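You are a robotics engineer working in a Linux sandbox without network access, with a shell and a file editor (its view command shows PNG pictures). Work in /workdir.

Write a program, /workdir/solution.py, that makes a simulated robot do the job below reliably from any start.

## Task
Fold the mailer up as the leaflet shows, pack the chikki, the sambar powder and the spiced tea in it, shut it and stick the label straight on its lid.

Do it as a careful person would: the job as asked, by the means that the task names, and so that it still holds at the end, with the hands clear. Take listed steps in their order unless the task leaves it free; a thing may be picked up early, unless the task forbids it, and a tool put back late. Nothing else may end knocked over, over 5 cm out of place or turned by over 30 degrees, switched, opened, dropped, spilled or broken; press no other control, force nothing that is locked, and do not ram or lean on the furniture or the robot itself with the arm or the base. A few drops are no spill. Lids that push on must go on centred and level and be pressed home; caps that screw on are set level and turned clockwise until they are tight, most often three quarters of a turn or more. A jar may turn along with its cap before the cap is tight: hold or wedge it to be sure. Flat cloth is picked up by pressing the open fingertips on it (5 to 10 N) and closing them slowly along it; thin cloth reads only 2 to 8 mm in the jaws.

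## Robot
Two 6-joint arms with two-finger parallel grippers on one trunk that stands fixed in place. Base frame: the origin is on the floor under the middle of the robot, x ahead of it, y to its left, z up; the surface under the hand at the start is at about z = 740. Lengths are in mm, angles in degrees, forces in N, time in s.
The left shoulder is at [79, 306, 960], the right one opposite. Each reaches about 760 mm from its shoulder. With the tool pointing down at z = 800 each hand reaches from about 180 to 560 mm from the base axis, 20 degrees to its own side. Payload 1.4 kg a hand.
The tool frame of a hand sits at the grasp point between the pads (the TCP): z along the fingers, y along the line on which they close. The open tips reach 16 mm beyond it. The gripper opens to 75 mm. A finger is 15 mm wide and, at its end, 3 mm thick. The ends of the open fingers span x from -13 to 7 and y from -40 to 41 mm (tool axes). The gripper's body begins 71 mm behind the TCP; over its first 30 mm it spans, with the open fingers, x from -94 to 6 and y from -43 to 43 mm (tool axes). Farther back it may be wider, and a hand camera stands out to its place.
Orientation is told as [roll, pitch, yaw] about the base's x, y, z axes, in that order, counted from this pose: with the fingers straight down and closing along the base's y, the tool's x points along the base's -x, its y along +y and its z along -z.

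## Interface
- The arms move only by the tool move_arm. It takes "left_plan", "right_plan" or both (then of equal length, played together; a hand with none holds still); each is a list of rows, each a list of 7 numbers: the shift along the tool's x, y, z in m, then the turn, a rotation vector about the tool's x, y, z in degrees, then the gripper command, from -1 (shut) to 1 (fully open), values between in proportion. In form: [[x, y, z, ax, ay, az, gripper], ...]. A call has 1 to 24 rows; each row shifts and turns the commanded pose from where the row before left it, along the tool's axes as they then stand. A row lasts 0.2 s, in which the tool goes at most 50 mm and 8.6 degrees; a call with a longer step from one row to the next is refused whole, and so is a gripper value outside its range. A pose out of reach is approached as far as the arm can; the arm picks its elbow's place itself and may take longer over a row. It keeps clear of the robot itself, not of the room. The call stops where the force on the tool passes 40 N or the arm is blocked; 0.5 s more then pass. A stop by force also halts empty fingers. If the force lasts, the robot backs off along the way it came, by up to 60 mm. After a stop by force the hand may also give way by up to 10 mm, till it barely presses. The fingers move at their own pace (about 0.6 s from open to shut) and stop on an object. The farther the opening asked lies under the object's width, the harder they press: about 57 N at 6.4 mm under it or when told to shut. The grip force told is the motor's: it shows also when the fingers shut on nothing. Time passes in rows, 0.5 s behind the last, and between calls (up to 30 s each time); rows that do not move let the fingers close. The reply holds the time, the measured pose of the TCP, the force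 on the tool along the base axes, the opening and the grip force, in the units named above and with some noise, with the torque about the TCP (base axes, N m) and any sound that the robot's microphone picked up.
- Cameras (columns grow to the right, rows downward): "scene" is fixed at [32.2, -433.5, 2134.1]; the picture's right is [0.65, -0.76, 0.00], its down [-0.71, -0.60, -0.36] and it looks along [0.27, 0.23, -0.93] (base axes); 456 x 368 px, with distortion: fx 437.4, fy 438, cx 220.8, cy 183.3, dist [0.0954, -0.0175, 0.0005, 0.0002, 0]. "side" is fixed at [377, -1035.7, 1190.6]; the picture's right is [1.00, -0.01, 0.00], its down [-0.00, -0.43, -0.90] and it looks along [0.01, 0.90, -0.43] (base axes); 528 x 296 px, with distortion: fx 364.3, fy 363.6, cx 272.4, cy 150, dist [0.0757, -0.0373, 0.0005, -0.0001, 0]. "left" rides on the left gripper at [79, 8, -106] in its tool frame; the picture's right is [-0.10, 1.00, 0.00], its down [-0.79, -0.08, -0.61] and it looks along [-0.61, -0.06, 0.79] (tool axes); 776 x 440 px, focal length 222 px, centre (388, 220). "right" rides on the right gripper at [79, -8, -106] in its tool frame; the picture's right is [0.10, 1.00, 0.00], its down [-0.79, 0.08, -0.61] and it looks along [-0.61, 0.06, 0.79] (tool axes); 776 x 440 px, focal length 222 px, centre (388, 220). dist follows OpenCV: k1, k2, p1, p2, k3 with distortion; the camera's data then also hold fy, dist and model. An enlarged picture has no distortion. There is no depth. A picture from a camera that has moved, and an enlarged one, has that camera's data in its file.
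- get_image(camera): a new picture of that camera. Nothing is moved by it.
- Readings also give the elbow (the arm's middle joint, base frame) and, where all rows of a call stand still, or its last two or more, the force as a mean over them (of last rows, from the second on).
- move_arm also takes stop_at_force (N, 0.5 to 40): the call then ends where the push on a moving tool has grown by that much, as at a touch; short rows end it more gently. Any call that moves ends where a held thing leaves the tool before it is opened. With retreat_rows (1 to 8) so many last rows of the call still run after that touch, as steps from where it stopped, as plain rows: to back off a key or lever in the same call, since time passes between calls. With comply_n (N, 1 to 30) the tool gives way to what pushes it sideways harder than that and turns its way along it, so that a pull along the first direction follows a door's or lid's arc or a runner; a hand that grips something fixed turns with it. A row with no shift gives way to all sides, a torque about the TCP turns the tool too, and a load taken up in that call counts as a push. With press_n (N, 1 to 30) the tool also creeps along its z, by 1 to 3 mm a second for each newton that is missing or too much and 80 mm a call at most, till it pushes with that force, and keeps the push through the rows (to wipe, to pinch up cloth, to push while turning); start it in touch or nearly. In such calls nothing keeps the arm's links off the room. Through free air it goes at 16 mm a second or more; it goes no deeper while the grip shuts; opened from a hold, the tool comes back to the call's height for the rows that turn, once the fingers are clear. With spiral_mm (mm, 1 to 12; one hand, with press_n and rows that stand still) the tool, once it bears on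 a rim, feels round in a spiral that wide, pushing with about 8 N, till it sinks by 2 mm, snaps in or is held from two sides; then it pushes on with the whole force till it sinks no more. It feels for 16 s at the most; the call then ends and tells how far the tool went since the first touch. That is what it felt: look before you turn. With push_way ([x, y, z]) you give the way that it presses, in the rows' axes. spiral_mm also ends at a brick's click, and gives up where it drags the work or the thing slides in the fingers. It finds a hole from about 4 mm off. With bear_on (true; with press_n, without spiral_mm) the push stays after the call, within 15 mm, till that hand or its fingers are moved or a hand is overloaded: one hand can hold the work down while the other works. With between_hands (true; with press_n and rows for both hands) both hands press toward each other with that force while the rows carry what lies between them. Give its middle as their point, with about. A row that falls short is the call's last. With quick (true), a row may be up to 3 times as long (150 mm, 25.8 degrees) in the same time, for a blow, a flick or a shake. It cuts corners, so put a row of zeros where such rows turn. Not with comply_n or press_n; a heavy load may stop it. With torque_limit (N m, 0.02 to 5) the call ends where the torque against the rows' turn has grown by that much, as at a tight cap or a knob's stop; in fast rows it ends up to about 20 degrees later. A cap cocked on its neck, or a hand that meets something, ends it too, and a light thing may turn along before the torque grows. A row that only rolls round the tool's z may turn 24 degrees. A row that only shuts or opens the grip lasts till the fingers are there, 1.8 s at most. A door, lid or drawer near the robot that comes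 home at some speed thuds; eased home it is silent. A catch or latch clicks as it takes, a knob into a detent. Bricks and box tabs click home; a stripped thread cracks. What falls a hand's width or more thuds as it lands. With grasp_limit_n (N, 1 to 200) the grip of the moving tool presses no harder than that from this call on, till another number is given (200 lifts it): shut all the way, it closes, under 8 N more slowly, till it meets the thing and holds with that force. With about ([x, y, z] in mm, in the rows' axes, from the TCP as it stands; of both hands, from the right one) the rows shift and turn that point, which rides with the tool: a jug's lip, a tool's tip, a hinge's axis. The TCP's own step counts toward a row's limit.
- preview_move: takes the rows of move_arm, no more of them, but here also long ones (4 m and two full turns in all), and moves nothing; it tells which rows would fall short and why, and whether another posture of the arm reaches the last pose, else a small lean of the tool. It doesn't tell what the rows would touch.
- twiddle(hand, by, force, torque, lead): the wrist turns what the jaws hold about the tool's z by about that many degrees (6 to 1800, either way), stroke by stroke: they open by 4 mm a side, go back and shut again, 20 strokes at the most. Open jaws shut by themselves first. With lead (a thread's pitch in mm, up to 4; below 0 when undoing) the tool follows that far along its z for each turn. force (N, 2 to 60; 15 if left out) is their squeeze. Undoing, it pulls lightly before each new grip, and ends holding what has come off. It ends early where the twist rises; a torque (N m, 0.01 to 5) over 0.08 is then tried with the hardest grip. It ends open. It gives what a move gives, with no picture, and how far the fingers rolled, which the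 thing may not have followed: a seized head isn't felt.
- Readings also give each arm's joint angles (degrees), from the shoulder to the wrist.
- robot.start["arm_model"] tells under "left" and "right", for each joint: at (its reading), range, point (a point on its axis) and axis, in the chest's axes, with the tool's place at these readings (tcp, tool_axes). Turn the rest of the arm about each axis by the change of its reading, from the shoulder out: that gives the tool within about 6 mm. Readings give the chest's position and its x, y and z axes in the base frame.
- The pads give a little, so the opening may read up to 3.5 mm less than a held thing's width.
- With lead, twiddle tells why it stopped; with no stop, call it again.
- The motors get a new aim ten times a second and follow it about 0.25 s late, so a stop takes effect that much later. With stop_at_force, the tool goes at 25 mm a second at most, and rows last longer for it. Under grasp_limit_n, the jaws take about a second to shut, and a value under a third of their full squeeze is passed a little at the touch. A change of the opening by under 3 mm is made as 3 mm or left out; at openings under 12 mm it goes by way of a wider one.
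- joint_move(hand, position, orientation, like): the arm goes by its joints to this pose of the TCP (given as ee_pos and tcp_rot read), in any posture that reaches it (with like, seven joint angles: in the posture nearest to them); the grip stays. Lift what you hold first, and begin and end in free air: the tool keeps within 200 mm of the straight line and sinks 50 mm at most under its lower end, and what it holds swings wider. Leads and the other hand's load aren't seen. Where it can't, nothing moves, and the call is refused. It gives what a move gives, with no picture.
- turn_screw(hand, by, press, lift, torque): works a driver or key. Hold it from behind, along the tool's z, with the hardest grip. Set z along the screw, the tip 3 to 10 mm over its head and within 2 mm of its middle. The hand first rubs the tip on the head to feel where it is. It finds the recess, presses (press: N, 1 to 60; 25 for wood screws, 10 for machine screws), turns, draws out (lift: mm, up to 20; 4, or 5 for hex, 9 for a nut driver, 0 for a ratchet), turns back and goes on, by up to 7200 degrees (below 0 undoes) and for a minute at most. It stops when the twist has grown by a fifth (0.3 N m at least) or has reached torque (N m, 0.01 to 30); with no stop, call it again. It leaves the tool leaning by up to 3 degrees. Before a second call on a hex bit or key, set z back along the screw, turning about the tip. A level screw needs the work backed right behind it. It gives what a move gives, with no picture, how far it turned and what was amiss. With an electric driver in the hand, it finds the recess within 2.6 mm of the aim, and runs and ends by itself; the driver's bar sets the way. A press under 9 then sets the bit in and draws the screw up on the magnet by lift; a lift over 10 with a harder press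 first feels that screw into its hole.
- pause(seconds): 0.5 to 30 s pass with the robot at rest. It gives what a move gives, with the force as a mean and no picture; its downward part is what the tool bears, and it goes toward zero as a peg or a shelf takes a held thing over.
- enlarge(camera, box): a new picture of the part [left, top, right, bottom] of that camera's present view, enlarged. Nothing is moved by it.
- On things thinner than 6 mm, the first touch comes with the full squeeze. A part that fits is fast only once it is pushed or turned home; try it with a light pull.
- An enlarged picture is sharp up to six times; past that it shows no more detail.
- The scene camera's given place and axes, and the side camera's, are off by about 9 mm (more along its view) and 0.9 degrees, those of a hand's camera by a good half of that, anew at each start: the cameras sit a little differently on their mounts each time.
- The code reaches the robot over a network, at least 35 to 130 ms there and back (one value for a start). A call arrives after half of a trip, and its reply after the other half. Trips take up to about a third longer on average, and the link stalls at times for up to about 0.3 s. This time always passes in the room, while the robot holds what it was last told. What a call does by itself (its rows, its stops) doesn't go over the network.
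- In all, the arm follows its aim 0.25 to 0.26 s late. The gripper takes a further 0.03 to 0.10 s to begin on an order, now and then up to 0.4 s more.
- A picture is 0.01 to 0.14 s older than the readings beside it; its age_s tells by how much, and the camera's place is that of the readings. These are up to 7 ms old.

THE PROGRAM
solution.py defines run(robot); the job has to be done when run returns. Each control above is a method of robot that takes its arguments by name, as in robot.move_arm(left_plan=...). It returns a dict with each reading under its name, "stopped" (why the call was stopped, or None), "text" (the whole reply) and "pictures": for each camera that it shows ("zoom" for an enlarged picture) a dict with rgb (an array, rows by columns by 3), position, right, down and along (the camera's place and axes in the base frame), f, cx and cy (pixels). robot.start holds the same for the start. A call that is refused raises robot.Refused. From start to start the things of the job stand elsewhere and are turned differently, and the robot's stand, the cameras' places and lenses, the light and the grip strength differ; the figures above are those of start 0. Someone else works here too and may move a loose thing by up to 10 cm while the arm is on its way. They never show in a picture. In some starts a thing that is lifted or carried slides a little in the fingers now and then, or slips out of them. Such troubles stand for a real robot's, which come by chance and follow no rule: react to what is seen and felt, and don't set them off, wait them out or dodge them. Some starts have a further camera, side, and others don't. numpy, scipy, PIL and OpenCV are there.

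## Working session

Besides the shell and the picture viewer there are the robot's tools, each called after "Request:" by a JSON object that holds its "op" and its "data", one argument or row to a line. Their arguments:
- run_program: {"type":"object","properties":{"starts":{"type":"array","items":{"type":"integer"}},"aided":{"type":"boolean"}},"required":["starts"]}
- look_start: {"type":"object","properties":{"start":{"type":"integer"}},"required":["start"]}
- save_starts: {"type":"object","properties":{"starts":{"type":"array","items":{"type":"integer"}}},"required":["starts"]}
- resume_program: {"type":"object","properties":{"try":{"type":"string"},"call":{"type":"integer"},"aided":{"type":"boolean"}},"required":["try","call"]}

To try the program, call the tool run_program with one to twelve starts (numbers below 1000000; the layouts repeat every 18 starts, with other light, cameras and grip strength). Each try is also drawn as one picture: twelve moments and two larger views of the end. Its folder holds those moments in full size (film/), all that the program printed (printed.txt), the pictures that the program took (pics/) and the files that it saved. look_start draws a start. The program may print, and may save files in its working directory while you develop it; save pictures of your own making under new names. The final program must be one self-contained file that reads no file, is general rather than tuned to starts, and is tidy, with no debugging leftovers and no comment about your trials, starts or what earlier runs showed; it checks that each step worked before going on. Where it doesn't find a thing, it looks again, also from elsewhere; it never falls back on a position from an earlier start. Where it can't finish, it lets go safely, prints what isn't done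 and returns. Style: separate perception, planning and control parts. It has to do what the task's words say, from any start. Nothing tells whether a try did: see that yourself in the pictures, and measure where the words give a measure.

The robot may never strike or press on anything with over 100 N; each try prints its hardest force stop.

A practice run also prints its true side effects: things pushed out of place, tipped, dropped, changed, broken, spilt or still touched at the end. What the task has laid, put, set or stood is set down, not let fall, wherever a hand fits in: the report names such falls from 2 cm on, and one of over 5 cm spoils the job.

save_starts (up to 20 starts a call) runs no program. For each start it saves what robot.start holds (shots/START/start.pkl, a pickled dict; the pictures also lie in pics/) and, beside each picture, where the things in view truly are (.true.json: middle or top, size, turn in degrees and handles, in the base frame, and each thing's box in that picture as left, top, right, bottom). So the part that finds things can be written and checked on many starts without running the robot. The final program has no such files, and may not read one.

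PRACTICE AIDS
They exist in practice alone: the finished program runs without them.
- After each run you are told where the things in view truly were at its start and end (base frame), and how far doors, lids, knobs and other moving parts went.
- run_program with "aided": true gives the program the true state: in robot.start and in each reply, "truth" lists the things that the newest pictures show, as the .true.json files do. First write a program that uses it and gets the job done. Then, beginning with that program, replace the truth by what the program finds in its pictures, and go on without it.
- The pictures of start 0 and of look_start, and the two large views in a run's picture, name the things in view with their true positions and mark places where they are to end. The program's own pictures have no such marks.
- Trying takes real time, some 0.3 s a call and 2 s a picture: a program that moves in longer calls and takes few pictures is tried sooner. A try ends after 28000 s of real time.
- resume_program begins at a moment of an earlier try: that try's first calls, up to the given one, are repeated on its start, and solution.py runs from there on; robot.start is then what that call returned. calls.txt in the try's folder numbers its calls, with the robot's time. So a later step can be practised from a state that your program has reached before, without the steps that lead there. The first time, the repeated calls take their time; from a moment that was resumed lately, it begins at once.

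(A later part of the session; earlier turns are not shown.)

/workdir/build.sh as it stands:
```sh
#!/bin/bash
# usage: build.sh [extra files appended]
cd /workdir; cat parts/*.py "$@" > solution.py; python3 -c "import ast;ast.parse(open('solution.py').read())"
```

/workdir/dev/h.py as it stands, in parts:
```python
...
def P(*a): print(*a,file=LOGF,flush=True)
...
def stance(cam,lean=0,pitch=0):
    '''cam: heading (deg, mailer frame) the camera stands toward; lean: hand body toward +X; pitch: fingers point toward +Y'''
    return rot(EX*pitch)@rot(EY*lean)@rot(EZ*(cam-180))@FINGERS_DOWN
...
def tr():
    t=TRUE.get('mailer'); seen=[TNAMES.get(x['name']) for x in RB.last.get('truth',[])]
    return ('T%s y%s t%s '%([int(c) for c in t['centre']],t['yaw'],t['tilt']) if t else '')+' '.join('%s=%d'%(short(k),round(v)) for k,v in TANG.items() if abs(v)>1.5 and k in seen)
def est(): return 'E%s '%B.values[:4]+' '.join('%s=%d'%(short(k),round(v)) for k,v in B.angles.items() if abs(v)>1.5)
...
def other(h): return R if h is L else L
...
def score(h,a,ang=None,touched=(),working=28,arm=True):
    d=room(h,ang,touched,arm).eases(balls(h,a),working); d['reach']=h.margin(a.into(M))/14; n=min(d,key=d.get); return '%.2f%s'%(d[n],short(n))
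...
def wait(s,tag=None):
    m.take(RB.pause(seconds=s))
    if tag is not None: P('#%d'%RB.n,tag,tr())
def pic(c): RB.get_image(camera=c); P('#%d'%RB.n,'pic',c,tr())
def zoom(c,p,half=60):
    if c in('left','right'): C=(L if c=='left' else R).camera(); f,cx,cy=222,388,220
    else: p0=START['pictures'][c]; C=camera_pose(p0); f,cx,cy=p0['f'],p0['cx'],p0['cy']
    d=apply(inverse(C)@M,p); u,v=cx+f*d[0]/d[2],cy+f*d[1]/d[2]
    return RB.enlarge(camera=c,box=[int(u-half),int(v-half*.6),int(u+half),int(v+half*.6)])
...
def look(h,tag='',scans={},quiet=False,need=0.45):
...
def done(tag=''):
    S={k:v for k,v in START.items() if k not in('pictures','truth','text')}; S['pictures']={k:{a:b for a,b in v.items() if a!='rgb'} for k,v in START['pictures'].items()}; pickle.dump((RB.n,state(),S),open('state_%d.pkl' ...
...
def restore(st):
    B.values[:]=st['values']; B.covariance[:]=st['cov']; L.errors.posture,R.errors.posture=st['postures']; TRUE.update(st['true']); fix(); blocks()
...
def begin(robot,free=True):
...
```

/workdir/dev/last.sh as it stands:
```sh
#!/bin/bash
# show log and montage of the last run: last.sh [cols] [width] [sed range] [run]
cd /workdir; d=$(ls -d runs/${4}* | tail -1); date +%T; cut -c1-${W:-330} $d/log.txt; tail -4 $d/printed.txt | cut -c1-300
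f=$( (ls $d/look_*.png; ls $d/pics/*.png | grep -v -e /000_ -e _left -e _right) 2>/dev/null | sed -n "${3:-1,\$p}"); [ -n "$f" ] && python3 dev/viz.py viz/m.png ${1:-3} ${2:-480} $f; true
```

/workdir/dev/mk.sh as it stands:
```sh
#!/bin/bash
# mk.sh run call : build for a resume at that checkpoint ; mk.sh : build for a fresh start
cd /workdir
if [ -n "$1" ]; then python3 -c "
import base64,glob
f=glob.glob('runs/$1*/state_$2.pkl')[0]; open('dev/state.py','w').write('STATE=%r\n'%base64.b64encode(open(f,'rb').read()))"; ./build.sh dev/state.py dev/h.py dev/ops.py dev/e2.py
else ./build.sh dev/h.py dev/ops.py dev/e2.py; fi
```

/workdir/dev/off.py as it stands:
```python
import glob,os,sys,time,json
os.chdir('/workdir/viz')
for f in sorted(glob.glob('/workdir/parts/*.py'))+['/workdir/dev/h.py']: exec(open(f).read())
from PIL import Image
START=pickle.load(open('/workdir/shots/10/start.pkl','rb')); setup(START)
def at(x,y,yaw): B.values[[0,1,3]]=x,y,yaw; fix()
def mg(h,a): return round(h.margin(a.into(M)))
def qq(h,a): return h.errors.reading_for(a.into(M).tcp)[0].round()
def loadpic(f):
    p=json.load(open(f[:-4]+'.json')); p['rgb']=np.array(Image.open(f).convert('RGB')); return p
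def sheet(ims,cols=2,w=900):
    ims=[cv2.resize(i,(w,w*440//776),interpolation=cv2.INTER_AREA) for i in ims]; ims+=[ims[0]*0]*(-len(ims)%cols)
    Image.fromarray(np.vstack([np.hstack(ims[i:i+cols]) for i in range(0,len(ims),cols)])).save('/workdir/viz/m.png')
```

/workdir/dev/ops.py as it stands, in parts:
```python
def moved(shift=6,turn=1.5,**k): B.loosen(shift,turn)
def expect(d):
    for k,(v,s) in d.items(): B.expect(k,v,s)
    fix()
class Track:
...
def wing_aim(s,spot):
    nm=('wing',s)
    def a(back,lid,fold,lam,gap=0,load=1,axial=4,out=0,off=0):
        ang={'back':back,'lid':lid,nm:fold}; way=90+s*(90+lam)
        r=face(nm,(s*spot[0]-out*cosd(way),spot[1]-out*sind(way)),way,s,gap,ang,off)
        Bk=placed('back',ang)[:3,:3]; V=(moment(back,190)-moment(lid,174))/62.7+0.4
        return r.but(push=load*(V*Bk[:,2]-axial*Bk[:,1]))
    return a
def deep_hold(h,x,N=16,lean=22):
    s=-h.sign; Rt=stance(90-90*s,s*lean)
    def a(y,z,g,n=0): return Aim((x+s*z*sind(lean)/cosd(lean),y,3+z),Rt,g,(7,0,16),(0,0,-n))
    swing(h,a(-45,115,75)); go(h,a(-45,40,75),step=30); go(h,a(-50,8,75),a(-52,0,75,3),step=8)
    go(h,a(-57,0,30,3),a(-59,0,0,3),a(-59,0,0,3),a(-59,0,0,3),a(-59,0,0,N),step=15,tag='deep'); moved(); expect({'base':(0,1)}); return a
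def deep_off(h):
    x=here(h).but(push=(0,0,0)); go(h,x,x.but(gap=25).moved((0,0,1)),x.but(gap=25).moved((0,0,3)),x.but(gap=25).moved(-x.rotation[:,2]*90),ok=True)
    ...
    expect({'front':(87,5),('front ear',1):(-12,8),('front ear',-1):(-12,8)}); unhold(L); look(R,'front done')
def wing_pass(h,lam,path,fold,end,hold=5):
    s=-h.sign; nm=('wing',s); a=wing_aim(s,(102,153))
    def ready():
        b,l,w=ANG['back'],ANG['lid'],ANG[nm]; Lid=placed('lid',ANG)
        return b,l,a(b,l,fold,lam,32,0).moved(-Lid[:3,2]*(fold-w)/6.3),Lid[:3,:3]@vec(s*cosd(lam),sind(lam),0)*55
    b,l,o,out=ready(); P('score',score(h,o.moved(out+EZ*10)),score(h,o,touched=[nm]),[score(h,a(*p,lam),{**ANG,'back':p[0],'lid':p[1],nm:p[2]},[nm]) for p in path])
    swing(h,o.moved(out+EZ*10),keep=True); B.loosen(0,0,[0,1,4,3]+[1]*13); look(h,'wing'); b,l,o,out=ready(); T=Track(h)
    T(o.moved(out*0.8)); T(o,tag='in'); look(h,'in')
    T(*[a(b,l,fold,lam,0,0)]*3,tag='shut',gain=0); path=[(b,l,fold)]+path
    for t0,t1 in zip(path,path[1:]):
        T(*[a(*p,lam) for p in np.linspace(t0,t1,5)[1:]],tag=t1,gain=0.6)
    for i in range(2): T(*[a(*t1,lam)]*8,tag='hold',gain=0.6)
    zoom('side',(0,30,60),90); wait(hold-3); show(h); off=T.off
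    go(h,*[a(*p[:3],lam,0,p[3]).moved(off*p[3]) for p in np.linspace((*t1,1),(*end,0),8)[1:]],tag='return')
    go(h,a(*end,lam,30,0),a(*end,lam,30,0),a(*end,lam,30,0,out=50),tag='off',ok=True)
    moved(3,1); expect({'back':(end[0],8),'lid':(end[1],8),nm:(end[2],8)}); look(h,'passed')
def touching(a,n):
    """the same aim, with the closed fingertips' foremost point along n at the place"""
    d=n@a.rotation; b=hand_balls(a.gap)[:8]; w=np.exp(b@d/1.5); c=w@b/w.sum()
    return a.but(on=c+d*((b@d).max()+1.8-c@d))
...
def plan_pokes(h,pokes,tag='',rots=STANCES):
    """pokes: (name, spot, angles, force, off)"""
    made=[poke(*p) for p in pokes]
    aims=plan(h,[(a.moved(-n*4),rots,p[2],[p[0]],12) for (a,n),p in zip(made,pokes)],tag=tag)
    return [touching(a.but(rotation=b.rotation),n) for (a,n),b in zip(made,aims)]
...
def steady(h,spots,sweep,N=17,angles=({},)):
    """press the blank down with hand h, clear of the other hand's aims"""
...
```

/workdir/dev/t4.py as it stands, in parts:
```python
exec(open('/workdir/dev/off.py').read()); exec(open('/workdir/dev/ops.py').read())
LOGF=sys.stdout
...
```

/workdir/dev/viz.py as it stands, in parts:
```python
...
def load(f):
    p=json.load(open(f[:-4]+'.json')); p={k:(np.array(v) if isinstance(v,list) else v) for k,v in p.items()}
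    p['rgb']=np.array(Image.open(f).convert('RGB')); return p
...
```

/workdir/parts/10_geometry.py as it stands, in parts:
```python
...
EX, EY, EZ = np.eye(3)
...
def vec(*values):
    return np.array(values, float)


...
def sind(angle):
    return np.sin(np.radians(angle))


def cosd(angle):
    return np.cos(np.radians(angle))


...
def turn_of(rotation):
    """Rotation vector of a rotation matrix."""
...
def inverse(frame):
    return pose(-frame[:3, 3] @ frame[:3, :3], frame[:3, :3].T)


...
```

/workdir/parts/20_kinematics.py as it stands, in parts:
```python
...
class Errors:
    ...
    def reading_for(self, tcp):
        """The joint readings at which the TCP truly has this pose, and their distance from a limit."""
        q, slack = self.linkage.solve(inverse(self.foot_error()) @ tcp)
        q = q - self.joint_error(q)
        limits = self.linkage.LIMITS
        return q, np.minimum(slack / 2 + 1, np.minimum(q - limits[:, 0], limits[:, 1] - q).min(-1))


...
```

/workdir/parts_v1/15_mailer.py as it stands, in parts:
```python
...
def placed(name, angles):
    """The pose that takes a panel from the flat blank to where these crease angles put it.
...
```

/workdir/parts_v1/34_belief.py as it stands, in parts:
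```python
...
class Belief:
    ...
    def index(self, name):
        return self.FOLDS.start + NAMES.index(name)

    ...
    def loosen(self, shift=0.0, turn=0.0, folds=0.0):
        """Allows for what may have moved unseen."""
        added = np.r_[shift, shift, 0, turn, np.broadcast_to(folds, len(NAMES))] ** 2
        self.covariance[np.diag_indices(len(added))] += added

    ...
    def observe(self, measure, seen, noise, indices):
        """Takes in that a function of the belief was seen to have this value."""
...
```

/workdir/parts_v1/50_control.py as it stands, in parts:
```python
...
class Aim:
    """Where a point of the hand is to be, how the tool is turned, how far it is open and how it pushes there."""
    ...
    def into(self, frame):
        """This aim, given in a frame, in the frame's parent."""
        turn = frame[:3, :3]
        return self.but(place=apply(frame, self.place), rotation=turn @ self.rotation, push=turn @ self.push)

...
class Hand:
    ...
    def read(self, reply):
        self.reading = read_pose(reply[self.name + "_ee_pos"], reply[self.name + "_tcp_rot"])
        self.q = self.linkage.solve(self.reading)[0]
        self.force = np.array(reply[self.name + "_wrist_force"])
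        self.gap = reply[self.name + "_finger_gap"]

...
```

```bash
cd /workdir; W=260 dev/last.sh 3 480
```

```text
11:22:05
best raise r 10 1.23 1.27t+ 1.23i+ 1.27i+ 1.27i+ 1.27i+ 1.27i+
steady l 0.68 (-40, -15) t24>-155 c-118
#214 look scoop r q0.76/322/0 d [ 2.5  4.7 -0.6] E[358.3   5.7 738.5 -87.5] front=86 back=72 lid=-28 fe+=86 be+=85 t+=3 i+=12 fe-=86 be-=88 w-=9 i-=14 T[355, 8, 741] y-87.0 t0 fe+=86 i+=14 front=84 fe-=86 be-=85 back=72
#216 down r err [0.3 2.  1.9] rot [-0.1  0.1  0.2] off [0.4 0.9 2.5] F [ 0.2 -0.4 -0.3] g30.1 T[355, 8, 741] y-87.0 t0 fe+=86 i+=14 front=84 fe-=86 be-=85 back=72
#217 under r err [-2.5 -0.8  2.1] rot [-0.2  0.5  0. ] off [0.4 0.9 2.5] F [ 0.7  0.4 -1.2] g30.1 T[355, 8, 741] y-87.0 t0 fe+=86 i+=14 front=84 fe-=86 be-=85 back=72
#218 shut r err [-1.5 -0.4 -0. ] rot [0.1 0.2 0.1] off [0.4 0.9 2.5] F [-1.9  1.  -2. ] g2.1 T[355, 8, 741] y-87.0 t0 fe+=86 t+=4 o+=14 i+=22 front=84 fe-=86 be-=85 back=72
#219 30 r err [-1.5  0.1 -1.9] rot [-0.1 -0.4  0.2] off [1.1 0.8 3.4] F [-3.1 -5.  -4.1] g2.1 T[356, 8, 741] y-87.0 t0 fe+=86 t+=4 o+=31 i+=20 be+=85 front=84 fe-=86 be-=85 back=72
#220 60 r err [ 1.9 -0.8 -3.2] rot [-0.5 -0.  -0.2] off [0.2 1.2 5. ] F [-0.  -2.5 -4.9] g2.1 T[355, 6, 742] y-87.0 t0 fe+=86 t+=2 o+=59 i+=18 be+=85 front=84 fe-=86 be-=85 back=72
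#221 90 r err [ 4.5 -2.1 -2.7] rot [-0.8 -0.8 -0.4] off [-2.   2.2  6.4] F [ 6.9 -6.6 -5.7] g2.1 T[355, 6, 742] y-87.0 t0 fe+=89 t+=2 o+=89 i+=18 be+=89 front=84 fe-=86 be-=85 back=72
#222  r aim [ 83.1   1.2 122.9] is [ 86.9  -1.8 115.4] F [ 3.3 -1.1 -4.2] o19 g2.1/59  T[355, 6, 742] y-87.0 t0 fe+=89 t+=2 o+=89 i+=18 be+=89 front=84 fe-=86 be-=85 back=72
#225 look raised r q0.78/314/0 d [-2.9 -3.5 -0.5] E[359.2   3.9 738.8 -87.3] front=87 back=72 lid=-28 fe+=87 be+=85 o+=45 t+=2 i+=14 fe-=86 be-=88 w-=9 t-=2 i-=14 T[356, 5, 741] y-87.0 t0 fe+=86 o+=47 i+=15 front=84 fe-=86 be-=85 back=72
== #225 raised E[359.2   3.9 738.8 -87.3] front=87 back=72 lid=-28 fe+=87 be+=85 o+=45 t+=2 i+=14 fe-=86 be-=88 w-=9 t-=2 i-=14
best roll r 0 0.72 1.46i+ 3.07i+ 2.75w+ 2.14w+ 1.86w+ 0.72fe+ 1.41other arm 1.15other arm 1.06lid 0.96lid
#227 look roll r q0.68/231/0 d [ 0.5  2.6 -0.3] E[358.7   3.8 738.9 -87.5] front=87 back=72 lid=-28 fe+=87 be+=85 o+=47 t+=2 i+=14 fe-=86 be-=88 w-=9 t-=2 i-=14 T[356, 5, 741] y-87.0 t0 fe+=86 o+=47 i+=15 front=84 fe-=86 be-=85 back=72
#228 near r err [0.8 1.8 1.6] rot [-0.2  0.1 -0.1] off [-0.6 -1.5 -1.3] F [ 1.9  3.5 -0.7] g59.8 T[356, 5, 741] y-87.0 t0 fe+=86 o+=47 i+=15 front=84 fe-=86 be-=85 back=72
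#229 110 r err [-1.2 -1.2 -2.9] rot [ 0.1 -0.   0.3] off [-0.1 -0.9  0.2] F [ 1.3  0.  -0.4] g59.8 T[356, 5, 741] y-87.0 t0 fe+=88 t+=2 o+=80 i+=19 be+=86 front=84 fe-=86 be-=85 back=72
   []
#230 135 r err [ 2.3 -0.3 -2.6] rot [-0.2 -0.6 -0.1] off [-1.2 -0.7  1.5] F [ 2.9 -0.9  1. ] g59.8 T[356, 5, 741] y-87.0 t0 fe+=90 t+=8 o+=90 i+=29 be+=91 front=84 fe-=86 be-=85 back=72
   []
#231 160 r err [ 4.5 -0.6 -1.9] rot [-0.1 -1.1  0. ] off [-3.5 -0.4  2.4] F [ 3.2 -2.   2.3] g59.8 T[356, 5, 741] y-87.0 t0 fe+=108 t+=27 o+=92 i+=40 be+=97 front=83 fe-=86 be-=85 back=72
   []
#232 180 r err [-1.7 -0.9  1.7] rot [ 0.1 -0.5  0.1] off [-2.6 -0.   1.6] F [ 2.6 -1.2  3.4] g59.8 T[356, 5, 741] y-87.0 t0 fe+=107 t+=44 o+=92 i+=41 be+=99 front=83 fe-=86 be-=85 back=72
   []
#234 200 r err [-1.  -0.6  3.9] rot [-0.5  0.  -0.1] off [-2.6 -0.   1.6] F [ 3.7 -5.3  4.1] g49.0 T[356, 5, 741] y-87.0 t0 fe+=100 t+=49 o+=91 i+=54 be+=99 front=83 fe-=86 be-=85 back=72
   []
#235 220 r err [-0.8  0.1  9.9] rot [-0.7  0.  -0.1] off [-2.6 -0.   1.6] F [ 2.8 -2.6  4.4] g41.6 T[356, 5, 741] y-87.0 t0 fe+=101 t+=41 o+=91 i+=76 be+=97 front=83 fe-=86 be-=85 back=72
   []
#236 240 r err [-2.2 -0.1 17. ] rot [-0.8  1.  -0.2] off [-2.6 -0.   1.6] F [ 6.1 -5.7  7.7] g31.8 T[356, 5, 741] y-87.0 t0 fe+=102 t+=30 o+=92 i+=98 be+=95 front=83 fe-=86 be-=85 back=72
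   []
#238 255 r err [-3.8  0.1 21.9] rot [-1.   0.6 -0.1] off [-2.6 -0.   1.6] F [ 1.5 -0.2 11.7] g27.6 T[356, 5, 741] y-87.0 t0 fe+=92 t+=22 o+=91 i+=111 be+=92 front=83 fe-=86 be-=85 back=72
   []
#239 270 r err [-8.   0.1 25.1] rot [-0.9  1.9 -0.1] off [-2.6 -0.   1.6] F [ 1.1  1.7 11.4] g26.9 T[356, 5, 741] y-87.0 t0 fe+=90 t+=22 o+=90 i+=112 be+=89 front=83 fe-=86 be-=85 back=72
   []
#240 pinch r err [-7.5  0.1 24.8] rot [-0.9  1.8  0. ] off [-2.6 -0.   1.6] F [ 2.9 -0.2 11.8] g25.2 T[356, 5, 741] y-87.0 t0 fe+=90 t+=22 o+=90 i+=114 be+=90 front=83 fe-=86 be-=85 back=72
6]
right_ft_torque: [0.64, -0.15, -0.11]
right_finger_gap: 25.2
right_grip_force: 52.6
right_joint angles: [32.0, 38.2, 0.0, 95.1, 47.3, 86.5, 28.3]
right_elbow: [215.0, -203.1, 1167.1]
right joints allow a turn about the tool's z of: [90.0, -150.0]
chest position: [-0.4, -0.1, 960.0]
chest axes: [[1.0, 0.0, 0.0004], [0.0, 1.0, 0.0001], [-0.0004, -0.0001, 1.0]]
stops so far: 1, the hardest at 40 N
#243 open r aim [92.1 -8.  24.1] is [86.  -8.4 49.5] F [ 0.5  0.6 -0.3] o18 g30.4/1  right hand out of reach, approached as far as the arm can: row 1 (row 1: the arm can't take that pose from this posture; short by 0.0 mm and 3.0 degrees) T[356, 5, 741] y-87.0
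#244 up r aim [92.1 -8.  99.1] is [ 94.8  -6.4 100.3] F [ 2.5 -4.4 -1.5] o20 g30.1/0  T[356, 5, 741] y-87.0 t0 fe+=86 t+=23 o+=52 i+=67 be+=86 front=83 fe-=86 be-=85 back=74
#245 look rolled r q0.81/182/0 d [-0.5 -1.9 -0.3] E[359.2   3.4 739.  -87.3] front=87 back=73 lid=-27 fe+=87 be+=85 o+=90 t+=90 i+=90 fe-=86 be-=88 w-=9 t-=2 i-=14 T[356, 5, 741] y-87.0 t0 fe+=86 t+=23 o+=52 i+=67 be+=86 front=83 fe-=86 be-=85 back=74
#247 pic side T[356, 5, 741] y-87.0 t0 fe+=86 t+=23 o+=52 i+=67 be+=86 front=83 fe-=86 be-=85 back=74
== #247 right side E[359.2   3.4 739.  -87.3] front=87 back=73 lid=-27 fe+=87 be+=85 o+=90 t+=90 i+=90 fe-=86 be-=88 w-=9 t-=2 i-=14
```

```bash
cd /workdir; d=runs/049_start10; ls $d/pics; python3 dev/viz.py viz/m.png 2 700 $(ls $d/pics/*zoom*.png) $d/look_245.png
```

```text
252_side.json
252_side.png
260_right.json
260_right.png
271_right.json
271_right.png
274_right.json
274_right.png
280_zoom.json
280_zoom.png
284_zoom.json
284_zoom.png
288_zoom.json
288_zoom.png
292_right.json
292_right.png
295_side.json
295_side.png
```

View /workdir/viz/m.png

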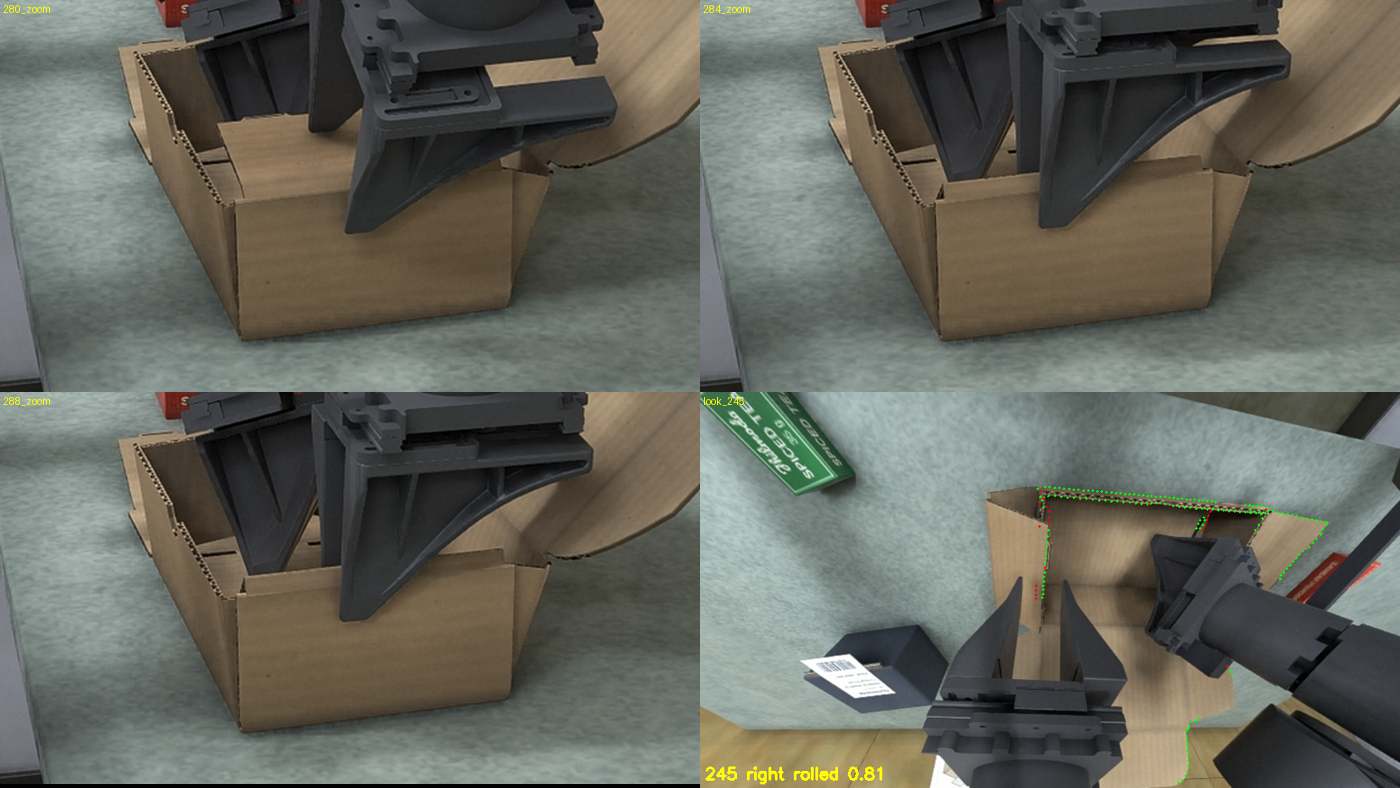

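```bash
cd /workdir; cat > dev/t5.py <<'EOF'
exec(open('/workdir/dev/off.py').read()); exec(open('/workdir/dev/ops.py').read())
LOGF=sys.stdout
n,st,_=pickle.load(open('/workdir/runs/044_start10/state_95.pkl','rb')); restore(st); print(est())
def put(h,a): h.q=h.aim_q=h.errors.reading_for(a.into(M).tcp)[0]; h.gap=a.gap; h.aim=a.into(M)
ANG.update({'base':0,'back':17})
path=[(17,0),(50,-8),(80,-15),(105,-32),(128,-46),(148,-55)]
for l in (153,175,200):
  for lam in (-10,0,10,20):
    for fold in (30,40,50):
        a=wing_aim(-1,(105,l)); r=[score(L,a(*p,fold,lam,3),{**ANG,'back':p[0],'lid':p[1],('wing',-1):fold},[('wing',-1)],100,False) for p in path]
        if min(float(x[:4].rstrip('-')) for x in r)>0.5: print(l,lam,fold,*r,qq(L,a(17,0,fold,lam)),qq(L,a(148,-55,fold,lam)))
def swing(*a,**k): pass
def go(*a,**k): pass
for lid in (-55,-45):
  for y in (-50,-40,-30,-20):
    steady(R,[(x,y) for x in (-20,20)],[wing_aim(-1,(105,190))(148,-55,35,10)],angles=[{},{'back':148,'lid':lid}])
EOF
python3 dev/t5.py
```

```text
E[366.    3.7 739.2 -87.3] base=19 front=81 back=18 fe+=-9 i+=12 fe-=-7 i-=14
steady r -0.32 (20, -50) t24>-90 c-42
steady r -0.19 (-20, -40) t24>-25 c2
steady r -0.14 (-20, -30) t24>-25 c18
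steady r 0.22 (-20, -20) t24>-57 c2
steady r -0.32 (20, -50) t24>-90 c0
steady r -0.39 (20, -40) t24>-90 c0
steady r -0.20 (20, -30) t0>-180 c-90
steady r -0.14 (20, -20) t36>-45 c6
```

```bash
cd /workdir; sed -i 's/>0.5: print/>-0.1: print/; /^def swing/,$d' dev/t5.py; python3 dev/t5.py
```

```text
E[366.    3.7 739.2 -87.3] base=19 front=81 back=18 fe+=-9 i+=12 fe-=-7 i-=14
153 20 30 0.30reach 1.65w- 1.65w- 1.65w- 1.10i- 0.26table [ -6.  82.  31.  76. -54.  13.] [-17.  31. 164. -81. -34.  13.]
175 20 40 -0.06reach 2.11w- 2.11w- 2.11w- 1.25reach 0.43reach [ -7.  87.  13.  83. -45.   4.] [-24.  24. 169. -82. -18.   5.]
175 20 50 0.11reach 2.11w- 2.11w- 2.08reach 1.08reach 0.09reach [-10.  81.  21.  79. -35.  -3.] [-33.  25. 171. -87.  -1.  -1.]
```

```bash
cd /workdir; cat > dev/t5.py <<'EOF'
exec(open('/workdir/dev/off.py').read()); exec(open('/workdir/dev/ops.py').read())
LOGF=sys.stdout
n,st,_=pickle.load(open('/workdir/runs/044_start10/state_95.pkl','rb')); restore(st); print(est())
def put(h,a): h.q=h.aim_q=h.errors.reading_for(a.into(M).tcp)[0]; h.gap=a.gap; h.aim=a.into(M)
ANG.update({'base':0,'back':17})
put(R,Aim((-15,-59,3),stance(0,22),0,(7,0,16)))
for b0,l0,w in ((45,-8,20),(60,-12,20),(70,-20,20),(60,-12,0)):
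  for x in (-78,):
    ANG['wing',-1]=w
    plan_pokes(L,[('back',(x,59+50),{'back':b,'lid':min(l0,95-b)},0,off) for b,off in [(b0,15)]+[(b,0) for b in np.linspace(b0,148,6)]],str((b0,l0)))
path=[(17,0),(50,-8),(80,-15),(100,-25)]
for l in (153,175,):
  for lam in (-20,-10,0,10):
    for fold in (30,40):
        a=wing_aim(-1,(105,l)); r=[score(L,a(*p,fold,lam,3),{**ANG,'back':p[0],'lid':p[1],('wing',-1):fold},[('wing',-1)],100,False) for p in path]
        print(l,lam,fold,*r,qq(L,a(17,0,fold,lam)),qq(L,a(*path[-1],fold,lam)))
EOF
python3 dev/t5.py
```

```text
E[366.    3.7 739.2 -87.3] base=19 front=81 back=18 fe+=-9 i+=12 fe-=-7 i-=14
plan (45, -8) l -0.18 0.06w-(t48>167 c-38) -0.18w-(t36>158 c-50) 0.06table(t60>150 c-2) 0.48back(t60>150 c-30) 0.75back(t48>150 c-71) 1.06back(t48>150 c-86) 1.21table(t48>150 c-99)
plan (60, -12) l -0.06 0.59w-(t48>150 c-30) -0.06table(t60>150 c-2) 0.32back(t60>150 c-30) 0.64table(t60>150 c-30) 0.85back(t48>150 c-71) 1.09back(t48>150 c-86) 1.21table(t48>150 c-99)
plan (70, -20) l 0.17 0.73reach(t48>150 c-52) 0.17back(t60>150 c-30) 0.47back(t60>150 c-30) 0.65back(t48>150 c-52) 0.92back(t48>150 c-71) 1.12back(t48>150 c-86) 1.21table(t48>150 c-99)
plan (60, -12) l -0.25 0.07w-(t48>150 c-71) -0.25w-(t60>150 c-2) 0.28w-(t60>150 c-30) 0.64table(t60>150 c-30) 0.85back(t48>150 c-71) 1.00w-(t48>150 c-86) 1.19w-(t48>150 c-99)
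153 -20 30 0.83i- -0.01i- -2.38reach -3.70reach [ -4.  51. 118. -45. -46. -41.] [  -8.   70.  145. -140.  -41.  -30.]
153 -20 40 1.64i- 0.65i- -2.18reach -3.70reach [ -8.  44. 119. -34. -36. -35.] [ -15.   68.  152. -140.  -26.  -22.]
153 -10 30 1.31i- 0.68i- -0.59reach -2.13reach [ -4.  51. 107. -20. -52. -30.] [  -8.   55.  151. -118.  -45.  -20.]
153 -10 40 2.27i- 1.46i- -0.42reach -2.18reach [ -7.  45. 108. -12. -41. -27.] [ -14.   53.  157. -119.  -29.  -16.]
153 0 30 1.80i- 1.46i- 0.39i- -0.31i- [ -4.  55.  91.   9. -55. -16.] [ -8.  38. 153. -88. -46.  -9.]
153 0 40 2.48w- 2.33i- 0.96i- -0.17reach [ -7.  50.  93.  12. -44. -17.] [-14.  35. 158. -90. -31. -10.]
153 10 30 2.04table 2.08w- 1.45i- 0.74i- [ -5.  64.  69.  40. -55.  -1.] [-10.  25. 149. -56. -45.   2.]
153 10 40 2.08w- 2.08w- 1.99i- 1.19i- [ -7.  59.  73.  38. -45.  -7.] [-15.  21. 154. -61. -31.  -3.]
175 -20 30 1.11i- 0.64i- -1.99reach -3.40reach [ -4.  52. 112. -40. -46. -41.] [  -8.   63.  147. -136.  -41.  -30.]
175 -20 40 1.92i- 1.29i- -1.72reach -3.35reach [ -7.  45. 114. -29. -36. -35.] [ -14.   61.  154. -135.  -26.  -22.]
175 -10 30 1.59i- 1.33i- -0.14reach -1.70reach [ -4.  53. 100. -15. -52. -30.] [  -8.   48.  152. -112.  -45.  -20.]
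175 -10 40 2.55i- 2.11i- 0.10reach -1.68reach [ -6.  47. 101.  -7. -41. -26.] [ -14.   45.  158. -112.  -30.  -16.]
175 0 30 2.14i- 2.11i- 1.27i- 0.52reach [ -4.  58.  83.  15. -55. -15.] [ -8.  32. 152. -81. -47.  -9.]
175 0 40 2.55w- 2.49w- 1.84i- 0.42reach [ -6.  53.  85.  18. -44. -16.] [-14.  28. 158. -82. -31. -10.]
175 10 30 1.41reach 2.27w- 2.27w- 1.70i- [ -4.  69.  57.  47. -55.  -0.] [ -9.  20. 147. -49. -45.   2.]
175 10 40 1.72reach 2.27w- 2.27w- 1.61reach [ -6.  63.  62.  44. -45.  -6.] [-15.  15. 152. -53. -31.  -3.]
```

```bash
cd /workdir; python3 - <<'EOF'
s=open('/workdir/dev/t5.py').read(); s=s[:s.index('for b0,l0,w in')]+'''
for path in ([(17,0),(50,-8),(80,-15),(115,-30)],[(64,-13),(105,-32),(128,-46),(148,-55)]):
 for l in (153,170,190):
  for lam in ((5,10,15) if path[0][0]<20 else (25,30,35,40,50)):
    for fold in (20,35,50):
        a=wing_aim(-1,(105,l)); r=[score(L,a(*p,fold,lam,3),{**ANG,'back':p[0],'lid':p[1],('wing',-1):fold},[('wing',-1)],100,False) for p in path]
        if min(float(x[:4].rstrip('-')) for x in r)>0.75: print(l,lam,fold,*r,qq(L,a(*path[0],fold,lam)),qq(L,a(*path[-1],fold,lam)))
'''
open('/workdir/dev/t5.py','w').write(s)
EOF
python3 dev/t5.py
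```

```text
E[366.    3.7 739.2 -87.3] base=19 front=81 back=18 fe+=-9 i+=12 fe-=-7 i-=14
153 15 50 1.73reach 1.88w- 1.88w- 0.80reach [-10.  61.  62.  51. -35.  -8.] [-26.  22. 164. -75.  -9.  -4.]
170 15 35 0.85reach 2.04w- 2.04w- 1.18reach [ -6.  72.  47.  60. -50.   3.] [-15.  17. 158. -62. -34.   5.]
170 15 50 1.13reach 2.04w- 2.04w- 0.83reach [ -9.  65.  53.  56. -35.  -7.] [-26.  15. 163. -67.  -9.  -4.]
190 5 20 1.44reach 1.73reach 1.91reach 0.85i- [ -2.  72.  58.  38. -66.  -3.] [ -6.  28. 153. -75. -58.   3.]
190 10 35 1.07reach 2.50w- 2.50w- 1.05reach [ -5.  69.  51.  51. -50.  -3.] [-14.  17. 160. -69. -35.   1.]
153 30 20 1.37w- 1.37w- 1.37w- 1.18i- [ -8.  47.  83.  46. -52.  32.] [-16.  17. 154. -39. -39.  29.]
153 30 35 1.37w- 1.37w- 1.37w- 0.93reach [-11.  37.  96.  30. -40.  13.] [-23.  17. 162. -56. -21.  12.]
153 35 20 1.22lid 1.22lid 1.22lid 1.22lid [ -9.  50.  75.  55. -49.  36.] [-18.  14. 151. -28. -35.  30.]
153 35 35 1.23lid 1.23lid 1.23lid 1.18reach [-12.  41.  88.  40. -38.  16.] [-25.  13. 158. -43. -19.  13.]
153 35 50 1.22flap 1.22flap 1.22flap 0.97reach [-16.  35.  94.  34. -25.   1.] [-34.  13. 161. -50.   1.  -1.]
153 40 20 0.86lid 0.86lid 0.86lid 0.86lid [-10.  54.  67.  64. -46.  38.] [-20.  12. 147. -19. -31.  31.]
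153 40 35 0.85flap 0.84flap 0.84flap 0.84flap [-13.  45.  79.  50. -36.  19.] [-26.  10. 154. -32. -16.  14.]
153 40 50 0.79flap 0.79flap 0.79flap 0.79flap [-16.  39.  85.  44. -24.   3.] [-34.   9. 157. -37.   1.  -1.]
170 25 20 1.97w- 1.97w- 1.97w- 1.24i- [ -6.  45.  86.  39. -55.  28.] [-14.  16. 156. -45. -43.  26.]
170 30 20 1.74flap 1.74flap 1.74flap 1.53reach [ -7.  48.  78.  50. -52.  33.] [-16.  12. 154. -33. -39.  29.]
170 30 35 1.71flap 1.70flap 1.70flap 0.95reach [-11.  38.  91.  35. -40.  14.] [-23.  10. 162. -49. -21.  12.]
170 35 20 1.30flap 1.30flap 1.30flap 1.30flap [ -9.  52.  69.  60. -49.  36.] [-18.   9. 150. -23. -35.  30.]
170 35 35 1.27flap 1.27flap 1.27flap 1.23reach [-11.  42.  83.  45. -38.  17.] [-25.   7. 158. -37. -19.  13.]
170 35 50 1.22flap 1.22flap 1.22flap 1.01reach [-15.  36.  89.  38. -25.   2.] [-34.   6. 161. -43.   1.  -1.]
170 40 20 0.92flap 0.91flap 0.91flap 0.91flap [-10.  56.  60.  70. -45.  39.] [-20.   8. 146. -14. -31.  31.]
170 40 35 0.84flap 0.84flap 0.84flap 0.84flap [-12.  46.  74.  55. -36.  19.] [-26.   5. 153. -26. -16.  14.]
170 40 50 0.79flap 0.79flap 0.79flap 0.79flap [-16.  41.  80.  48. -24.   4.] [-34.   4. 156. -31.   1.  -1.]
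190 25 20 2.26flap 2.26flap 2.26flap 1.37reach [ -6.  46.  80.  45. -55.  29.] [-14.   9. 156. -38. -43.  26.]
190 30 20 1.83flap 1.83flap 1.83flap 1.60reach [ -7.  50.  71.  56. -52.  33.] [-16.   6. 153. -26. -39.  29.]
190 30 35 1.78flap 1.78flap 1.78flap 1.02reach [-10.  39.  85.  40. -40.  14.] [-24.   3. 161. -41. -21.  12.]
190 30 50 1.70flap 1.70flap 1.70flap 0.78reach [-14.  33.  91.  34. -26.  -0.] [-34.   2. 164. -47.   0.  -1.]
190 35 20 1.40flap 1.40flap 1.40flap 1.40flap [ -8.  54.  61.  66. -49.  36.] [-18.   4. 149. -17. -35.  30.]
190 35 35 1.35flap 1.35flap 1.35flap 1.33reach [-11.  43.  76.  50. -38.  17.] [-25.   0. 156. -29. -19.  13.]
190 35 50 1.28flap 1.28flap 1.28flap 1.11reach [-15.  38.  82.  43. -25.   2.] [-34.  -1. 160. -34.   1.  -1.]
190 40 20 0.81reach 1.02flap 1.02flap 1.02flap [ -9.  60.  50.  77. -45.  39.] [-20.   3. 145.  -8. -31.  31.]
190 40 35 0.93flap 0.93flap 0.93flap 0.93flap [-12.  48.  66.  60. -36.  20.] [-26.  -1. 152. -19. -16.  14.]
190 40 50 0.84flap 0.84flap 0.84flap 0.84flap [-15.  43.  73.  53. -24.   4.] [-34.  -2. 155. -23.   1.  -1.]
```

```bash
cd /workdir; python3 - <<'EOF'
p='dev/ops.py'; s=open(p).read()
a=s.index('def wing_pass('); b=s.index('def touching(')
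s=s[:a]+'''def raise_back(h,top=148):
    s=-h.sign; nm=('wing',s); a=wing_aim(s,(105,170)); o=other(h); fold=35
    def ready(lam):
        b,l,w=ANG['back'],ANG['lid'],ANG[nm]; Lid=placed('lid',ANG)
        return b,l,a(b,l,fold,lam,32,0).moved(-Lid[:3,2]*(fold-w)/5.5),Lid[:3,:3]@vec(s*cosd(lam),sind(lam),0)*55
    b,l,x,out=ready(10); swing(h,x.moved(out+EZ*10),keep=True); B.loosen(0,0,[0,1,4,3]+[1]*13); look(h,'wing'); b,l,x,out=ready(10); T=Track(h)
    T(x.moved(out*0.8)); T(x,tag='in'); T(*[a(b,l,fold,10,0,0)]*3,tag='shut',gain=0); st=dict(bias=0,now=(b,l,fold))
    def to(p,lam,load=1,gain=0.7,n=5):
        T(*[a(*q,lam,0,load) for q in np.linspace(st['now'],p,n)[1:]],gain=0); st['now']=p
        x=a(*p,lam); got=inverse(M)@h.tcp; dphi=turn_of(got[:3,:3]@x.rotation.T)[0]; Bk=placed('back',{'back':p[0]}); Ld=placed('lid',{'back':p[0],'lid':p[1]})
        felt=p[0]+np.degrees((T.e-Ld[:3,2]*np.radians(dphi)*48)@Bk[:3,2]/62.7); phi=p[0]+p[1]+dphi
        expect({'back':(felt+st['bias'],8),'lid':(phi-felt-st['bias'],10),nm:(p[2],5),'base':(1,3),'front':(ANG['front'],3)}); moved(1.5,0.7)
        i,j=B.index('back'),B.index('lid'); B.observe(lambda:vec(B.values[i]+B.values[j]),vec(phi),3.0,[i,j])
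        if look(o,str(np.round(p)),quiet=True)>0.45: st['bias']=ANG['back']-felt
        miss=p[0]-ANG['back']; T.off=T.off+gain*Bk[:3,2]*np.radians(miss)*62.7
        P('#%d'%RB.n,np.round(p),'felt %.0f phi %.0f seen %.0f %.0f'%(felt,phi,ANG['back'],ANG['lid']),'e',T.e,'off',T.off,'F',h.force@M[:3,:3],tr()); return miss
    for p in ((50,-8),(80,-15),(100,-20),(112,-25)): to((*p,fold),10)
    wait(2); T.off*=0.3; to((66,-13,fold),10,0.2,0); T.off*=0
    b,l=ANG['back']-2,ANG['lid']; T(*[a(b,l,fold,10,14,0)]*2,*[a(b,l,fold,t,14,0) for t in (15,20,26,32,32)],gain=0,tag='regrip'); T(*[a(b,l,fold,32,0,0)]*3,gain=0,tag='shut'); st['now']=(b,l,fold)
    for p in ((100,-32),(122,-44),(138,-51),(top,-55)): miss=to((*p,30),32)
    for i in range(3):
        if abs(miss)<2: break
        miss=to((top,-55,30),32,n=4)
    zoom('side',(0,30,60),90); wait(5); off=T.off; end=(88,-29,5)
    go(h,*[a(*p[:3],32,0,p[3]).moved(off*p[3]) for p in np.linspace((top,-55,30,1),(*end,0),8)[1:]],tag='return')
    go(h,a(*end,32,30,0),a(*end,32,30,0),a(*end,32,30,0,out=50),tag='off',ok=True)
    moved(3,1); expect({'back':(end[0],6),'lid':(end[1],8),nm:(10,8)}); look(h,'passed')
'''+s[b:]
open(p,'w').write(s)
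EOF
cat > dev/e2.py <<'EOF'
def main(robot):
    begin(robot)
    deep_hold(R,-15); expect({'front':(88,4)}); look(R,'held')
    raise_back(L); deep_off(R); expect({'front':(84,4)}); look(R); pic('side'); done()
EOF
dev/mk.sh 044 95
```

```text
(no output)
```

Request:
{"op": "resume_program", "data": {
  "try": "044_start10",
  "call": 95,
  "aided": true
}}

```text
start 10: the program ran to its end; ended at 238 s after 47 calls; force stops 0; side effects: none; picture: runs/050_start10/film.png
truly, at the start (base frame, mm): mailer middle [391.0, -20.0, 741.0], turned -73.0 degrees; chikki middle [373.0, -516.0, 749.0], turned -139.0 degrees; mailer inside top [395.0, -19.0, 743.0], turned -73.0 degrees; sambar powder middle [370.0, 331.0, 751.0], turned 179.0 degrees; spiced tea middle [294.0, -304.0, 751.0], turned -154.0 degrees; label middle [545.0, -311.0, 815.0], turned -74.0 degrees; mailer right front ear middle [341.0, -162.0, 741.0], turned to -0.0 degrees (shut 90.0, open 0.0); mailer right wall top middle [439.0, -178.0, 741.0], turned to 0.0 degrees (shut 90.0, open 0.0); mailer right inner wall middle [449.0, -210.0, 741.0], turned to 0.0 degrees (shut 90.0, open 0.0); mailer right outer wall middle [429.0, -144.0, 741.0], turned to -0.0 degrees (shut 90.0, open 0.0); mailer left inner wall middle [333.0, 170.0, 741.0], turned to 0.0 degrees (shut 90.0, open 0.0); mailer front wall middle [304.0, -46.0, 741.0], turned to 0.0 degrees (shut 90.0, open 0.0); mailer left wall top middle [343.0, 138.0, 741.0], turned to 0.0 degrees (shut 90.0, open 0.0); mailer right back ear middle [511.0, -110.0, 741.0], turned to 0.0 degrees (shut 90.0, open 0.0); label feeder middle [581.0, -300.0, 777.0], turned -74.0 degrees; mailer left outer wall middle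 [353.0, 104.0, 741.0], turned to -0.0 degrees (shut 90.0, open 0.0)
truly, at the end (base frame, mm): mailer middle [362.0, 12.0, 741.0], turned -86.0 degrees; chikki middle [373.0, -516.0, 749.0], turned -139.0 degrees; mailer inside top [366.0, 12.0, 743.0], turned -86.0 degrees; sambar powder middle [370.0, 331.0, 751.0], turned 179.0 degrees; spiced tea middle [294.0, -304.0, 751.0], turned -154.0 degrees; label middle [545.0, -311.0, 815.0], turned -74.0 degrees; mailer left lid wing middle [455.0, 127.0, 854.0], turned to 14.0 degrees (shut 90.0, open 0.0); mailer front wall middle [300.0, 8.0, 773.0], turned to 84.3 degrees (shut 90.0, open 0.0); mailer left back ear middle [425.0, 136.0, 770.0], turned to -12.3 degrees (shut 90.0, open 0.0); mailer right front ear middle [305.0, -113.0, 771.0], turned to -6.1 degrees (shut 90.0, open 0.0); mailer back wall middle [427.0, 16.0, 773.0], turned to 80.2 degrees (shut 90.0, open 0.0); mailer right outer wall middle [370.0, -118.0, 742.0], turned to 0.2 degrees (shut 90.0, open 0.0); mailer left front ear middle [290.0, 129.0, 771.0], turned to -6.1 degrees (shut 90.0, open 0.0); mailer lid middle [466.0, 18.0, 850.0], turned to -26.4 degrees (shut 90.0, open 0.0); mailer left inner wall middle [350.0, 210.0, 750.0], turned to 14.2 degrees (shut 90.0, open 0.0); mailer left wall top middle [352.0, 176.0, 742.0], turned to -0.1 degrees (shut 90.0, open 0.0)
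truly, parts that move: mailer right front ear turns from 90 (shut) to 0 (open) degrees: -0 at the start, -6.2 to -0 on the way, -6.1 at the end; mailer right wall top turns from 90 (shut) to 0 (open) degrees: 0 at the start, -0.9 to 0 on the way, -0.8 at the end; mailer right inner wall turns from 90 (shut) to 0 (open) degrees: 0 at the start, 0 to 13.8 on the way, 13.8 at the end; mailer right outer wall turns from 90 (shut) to 0 (open) degrees: -0 at the start, -0 to 0.9 on the way, 0.2 at the end; mailer left inner wall turns from 90 (shut) to 0 (open) degrees: 0 at the start, 0 to 14.2 on the way, 14.2 at the end; mailer front wall turns from 90 (shut) to 0 (open) degrees: 0 at the start, 0 to 96.1 on the way, 84.3 at the end; mailer left wall top turns from 90 (shut) to 0 (open) degrees: 0 at the start, -0.1 to 0 on the way, -0.1 at the end; mailer right back ear turns from 90 (shut) to 0 (open) degrees: 0 at the start, 0 to 0.1 on the way, 0.1 at the end
```

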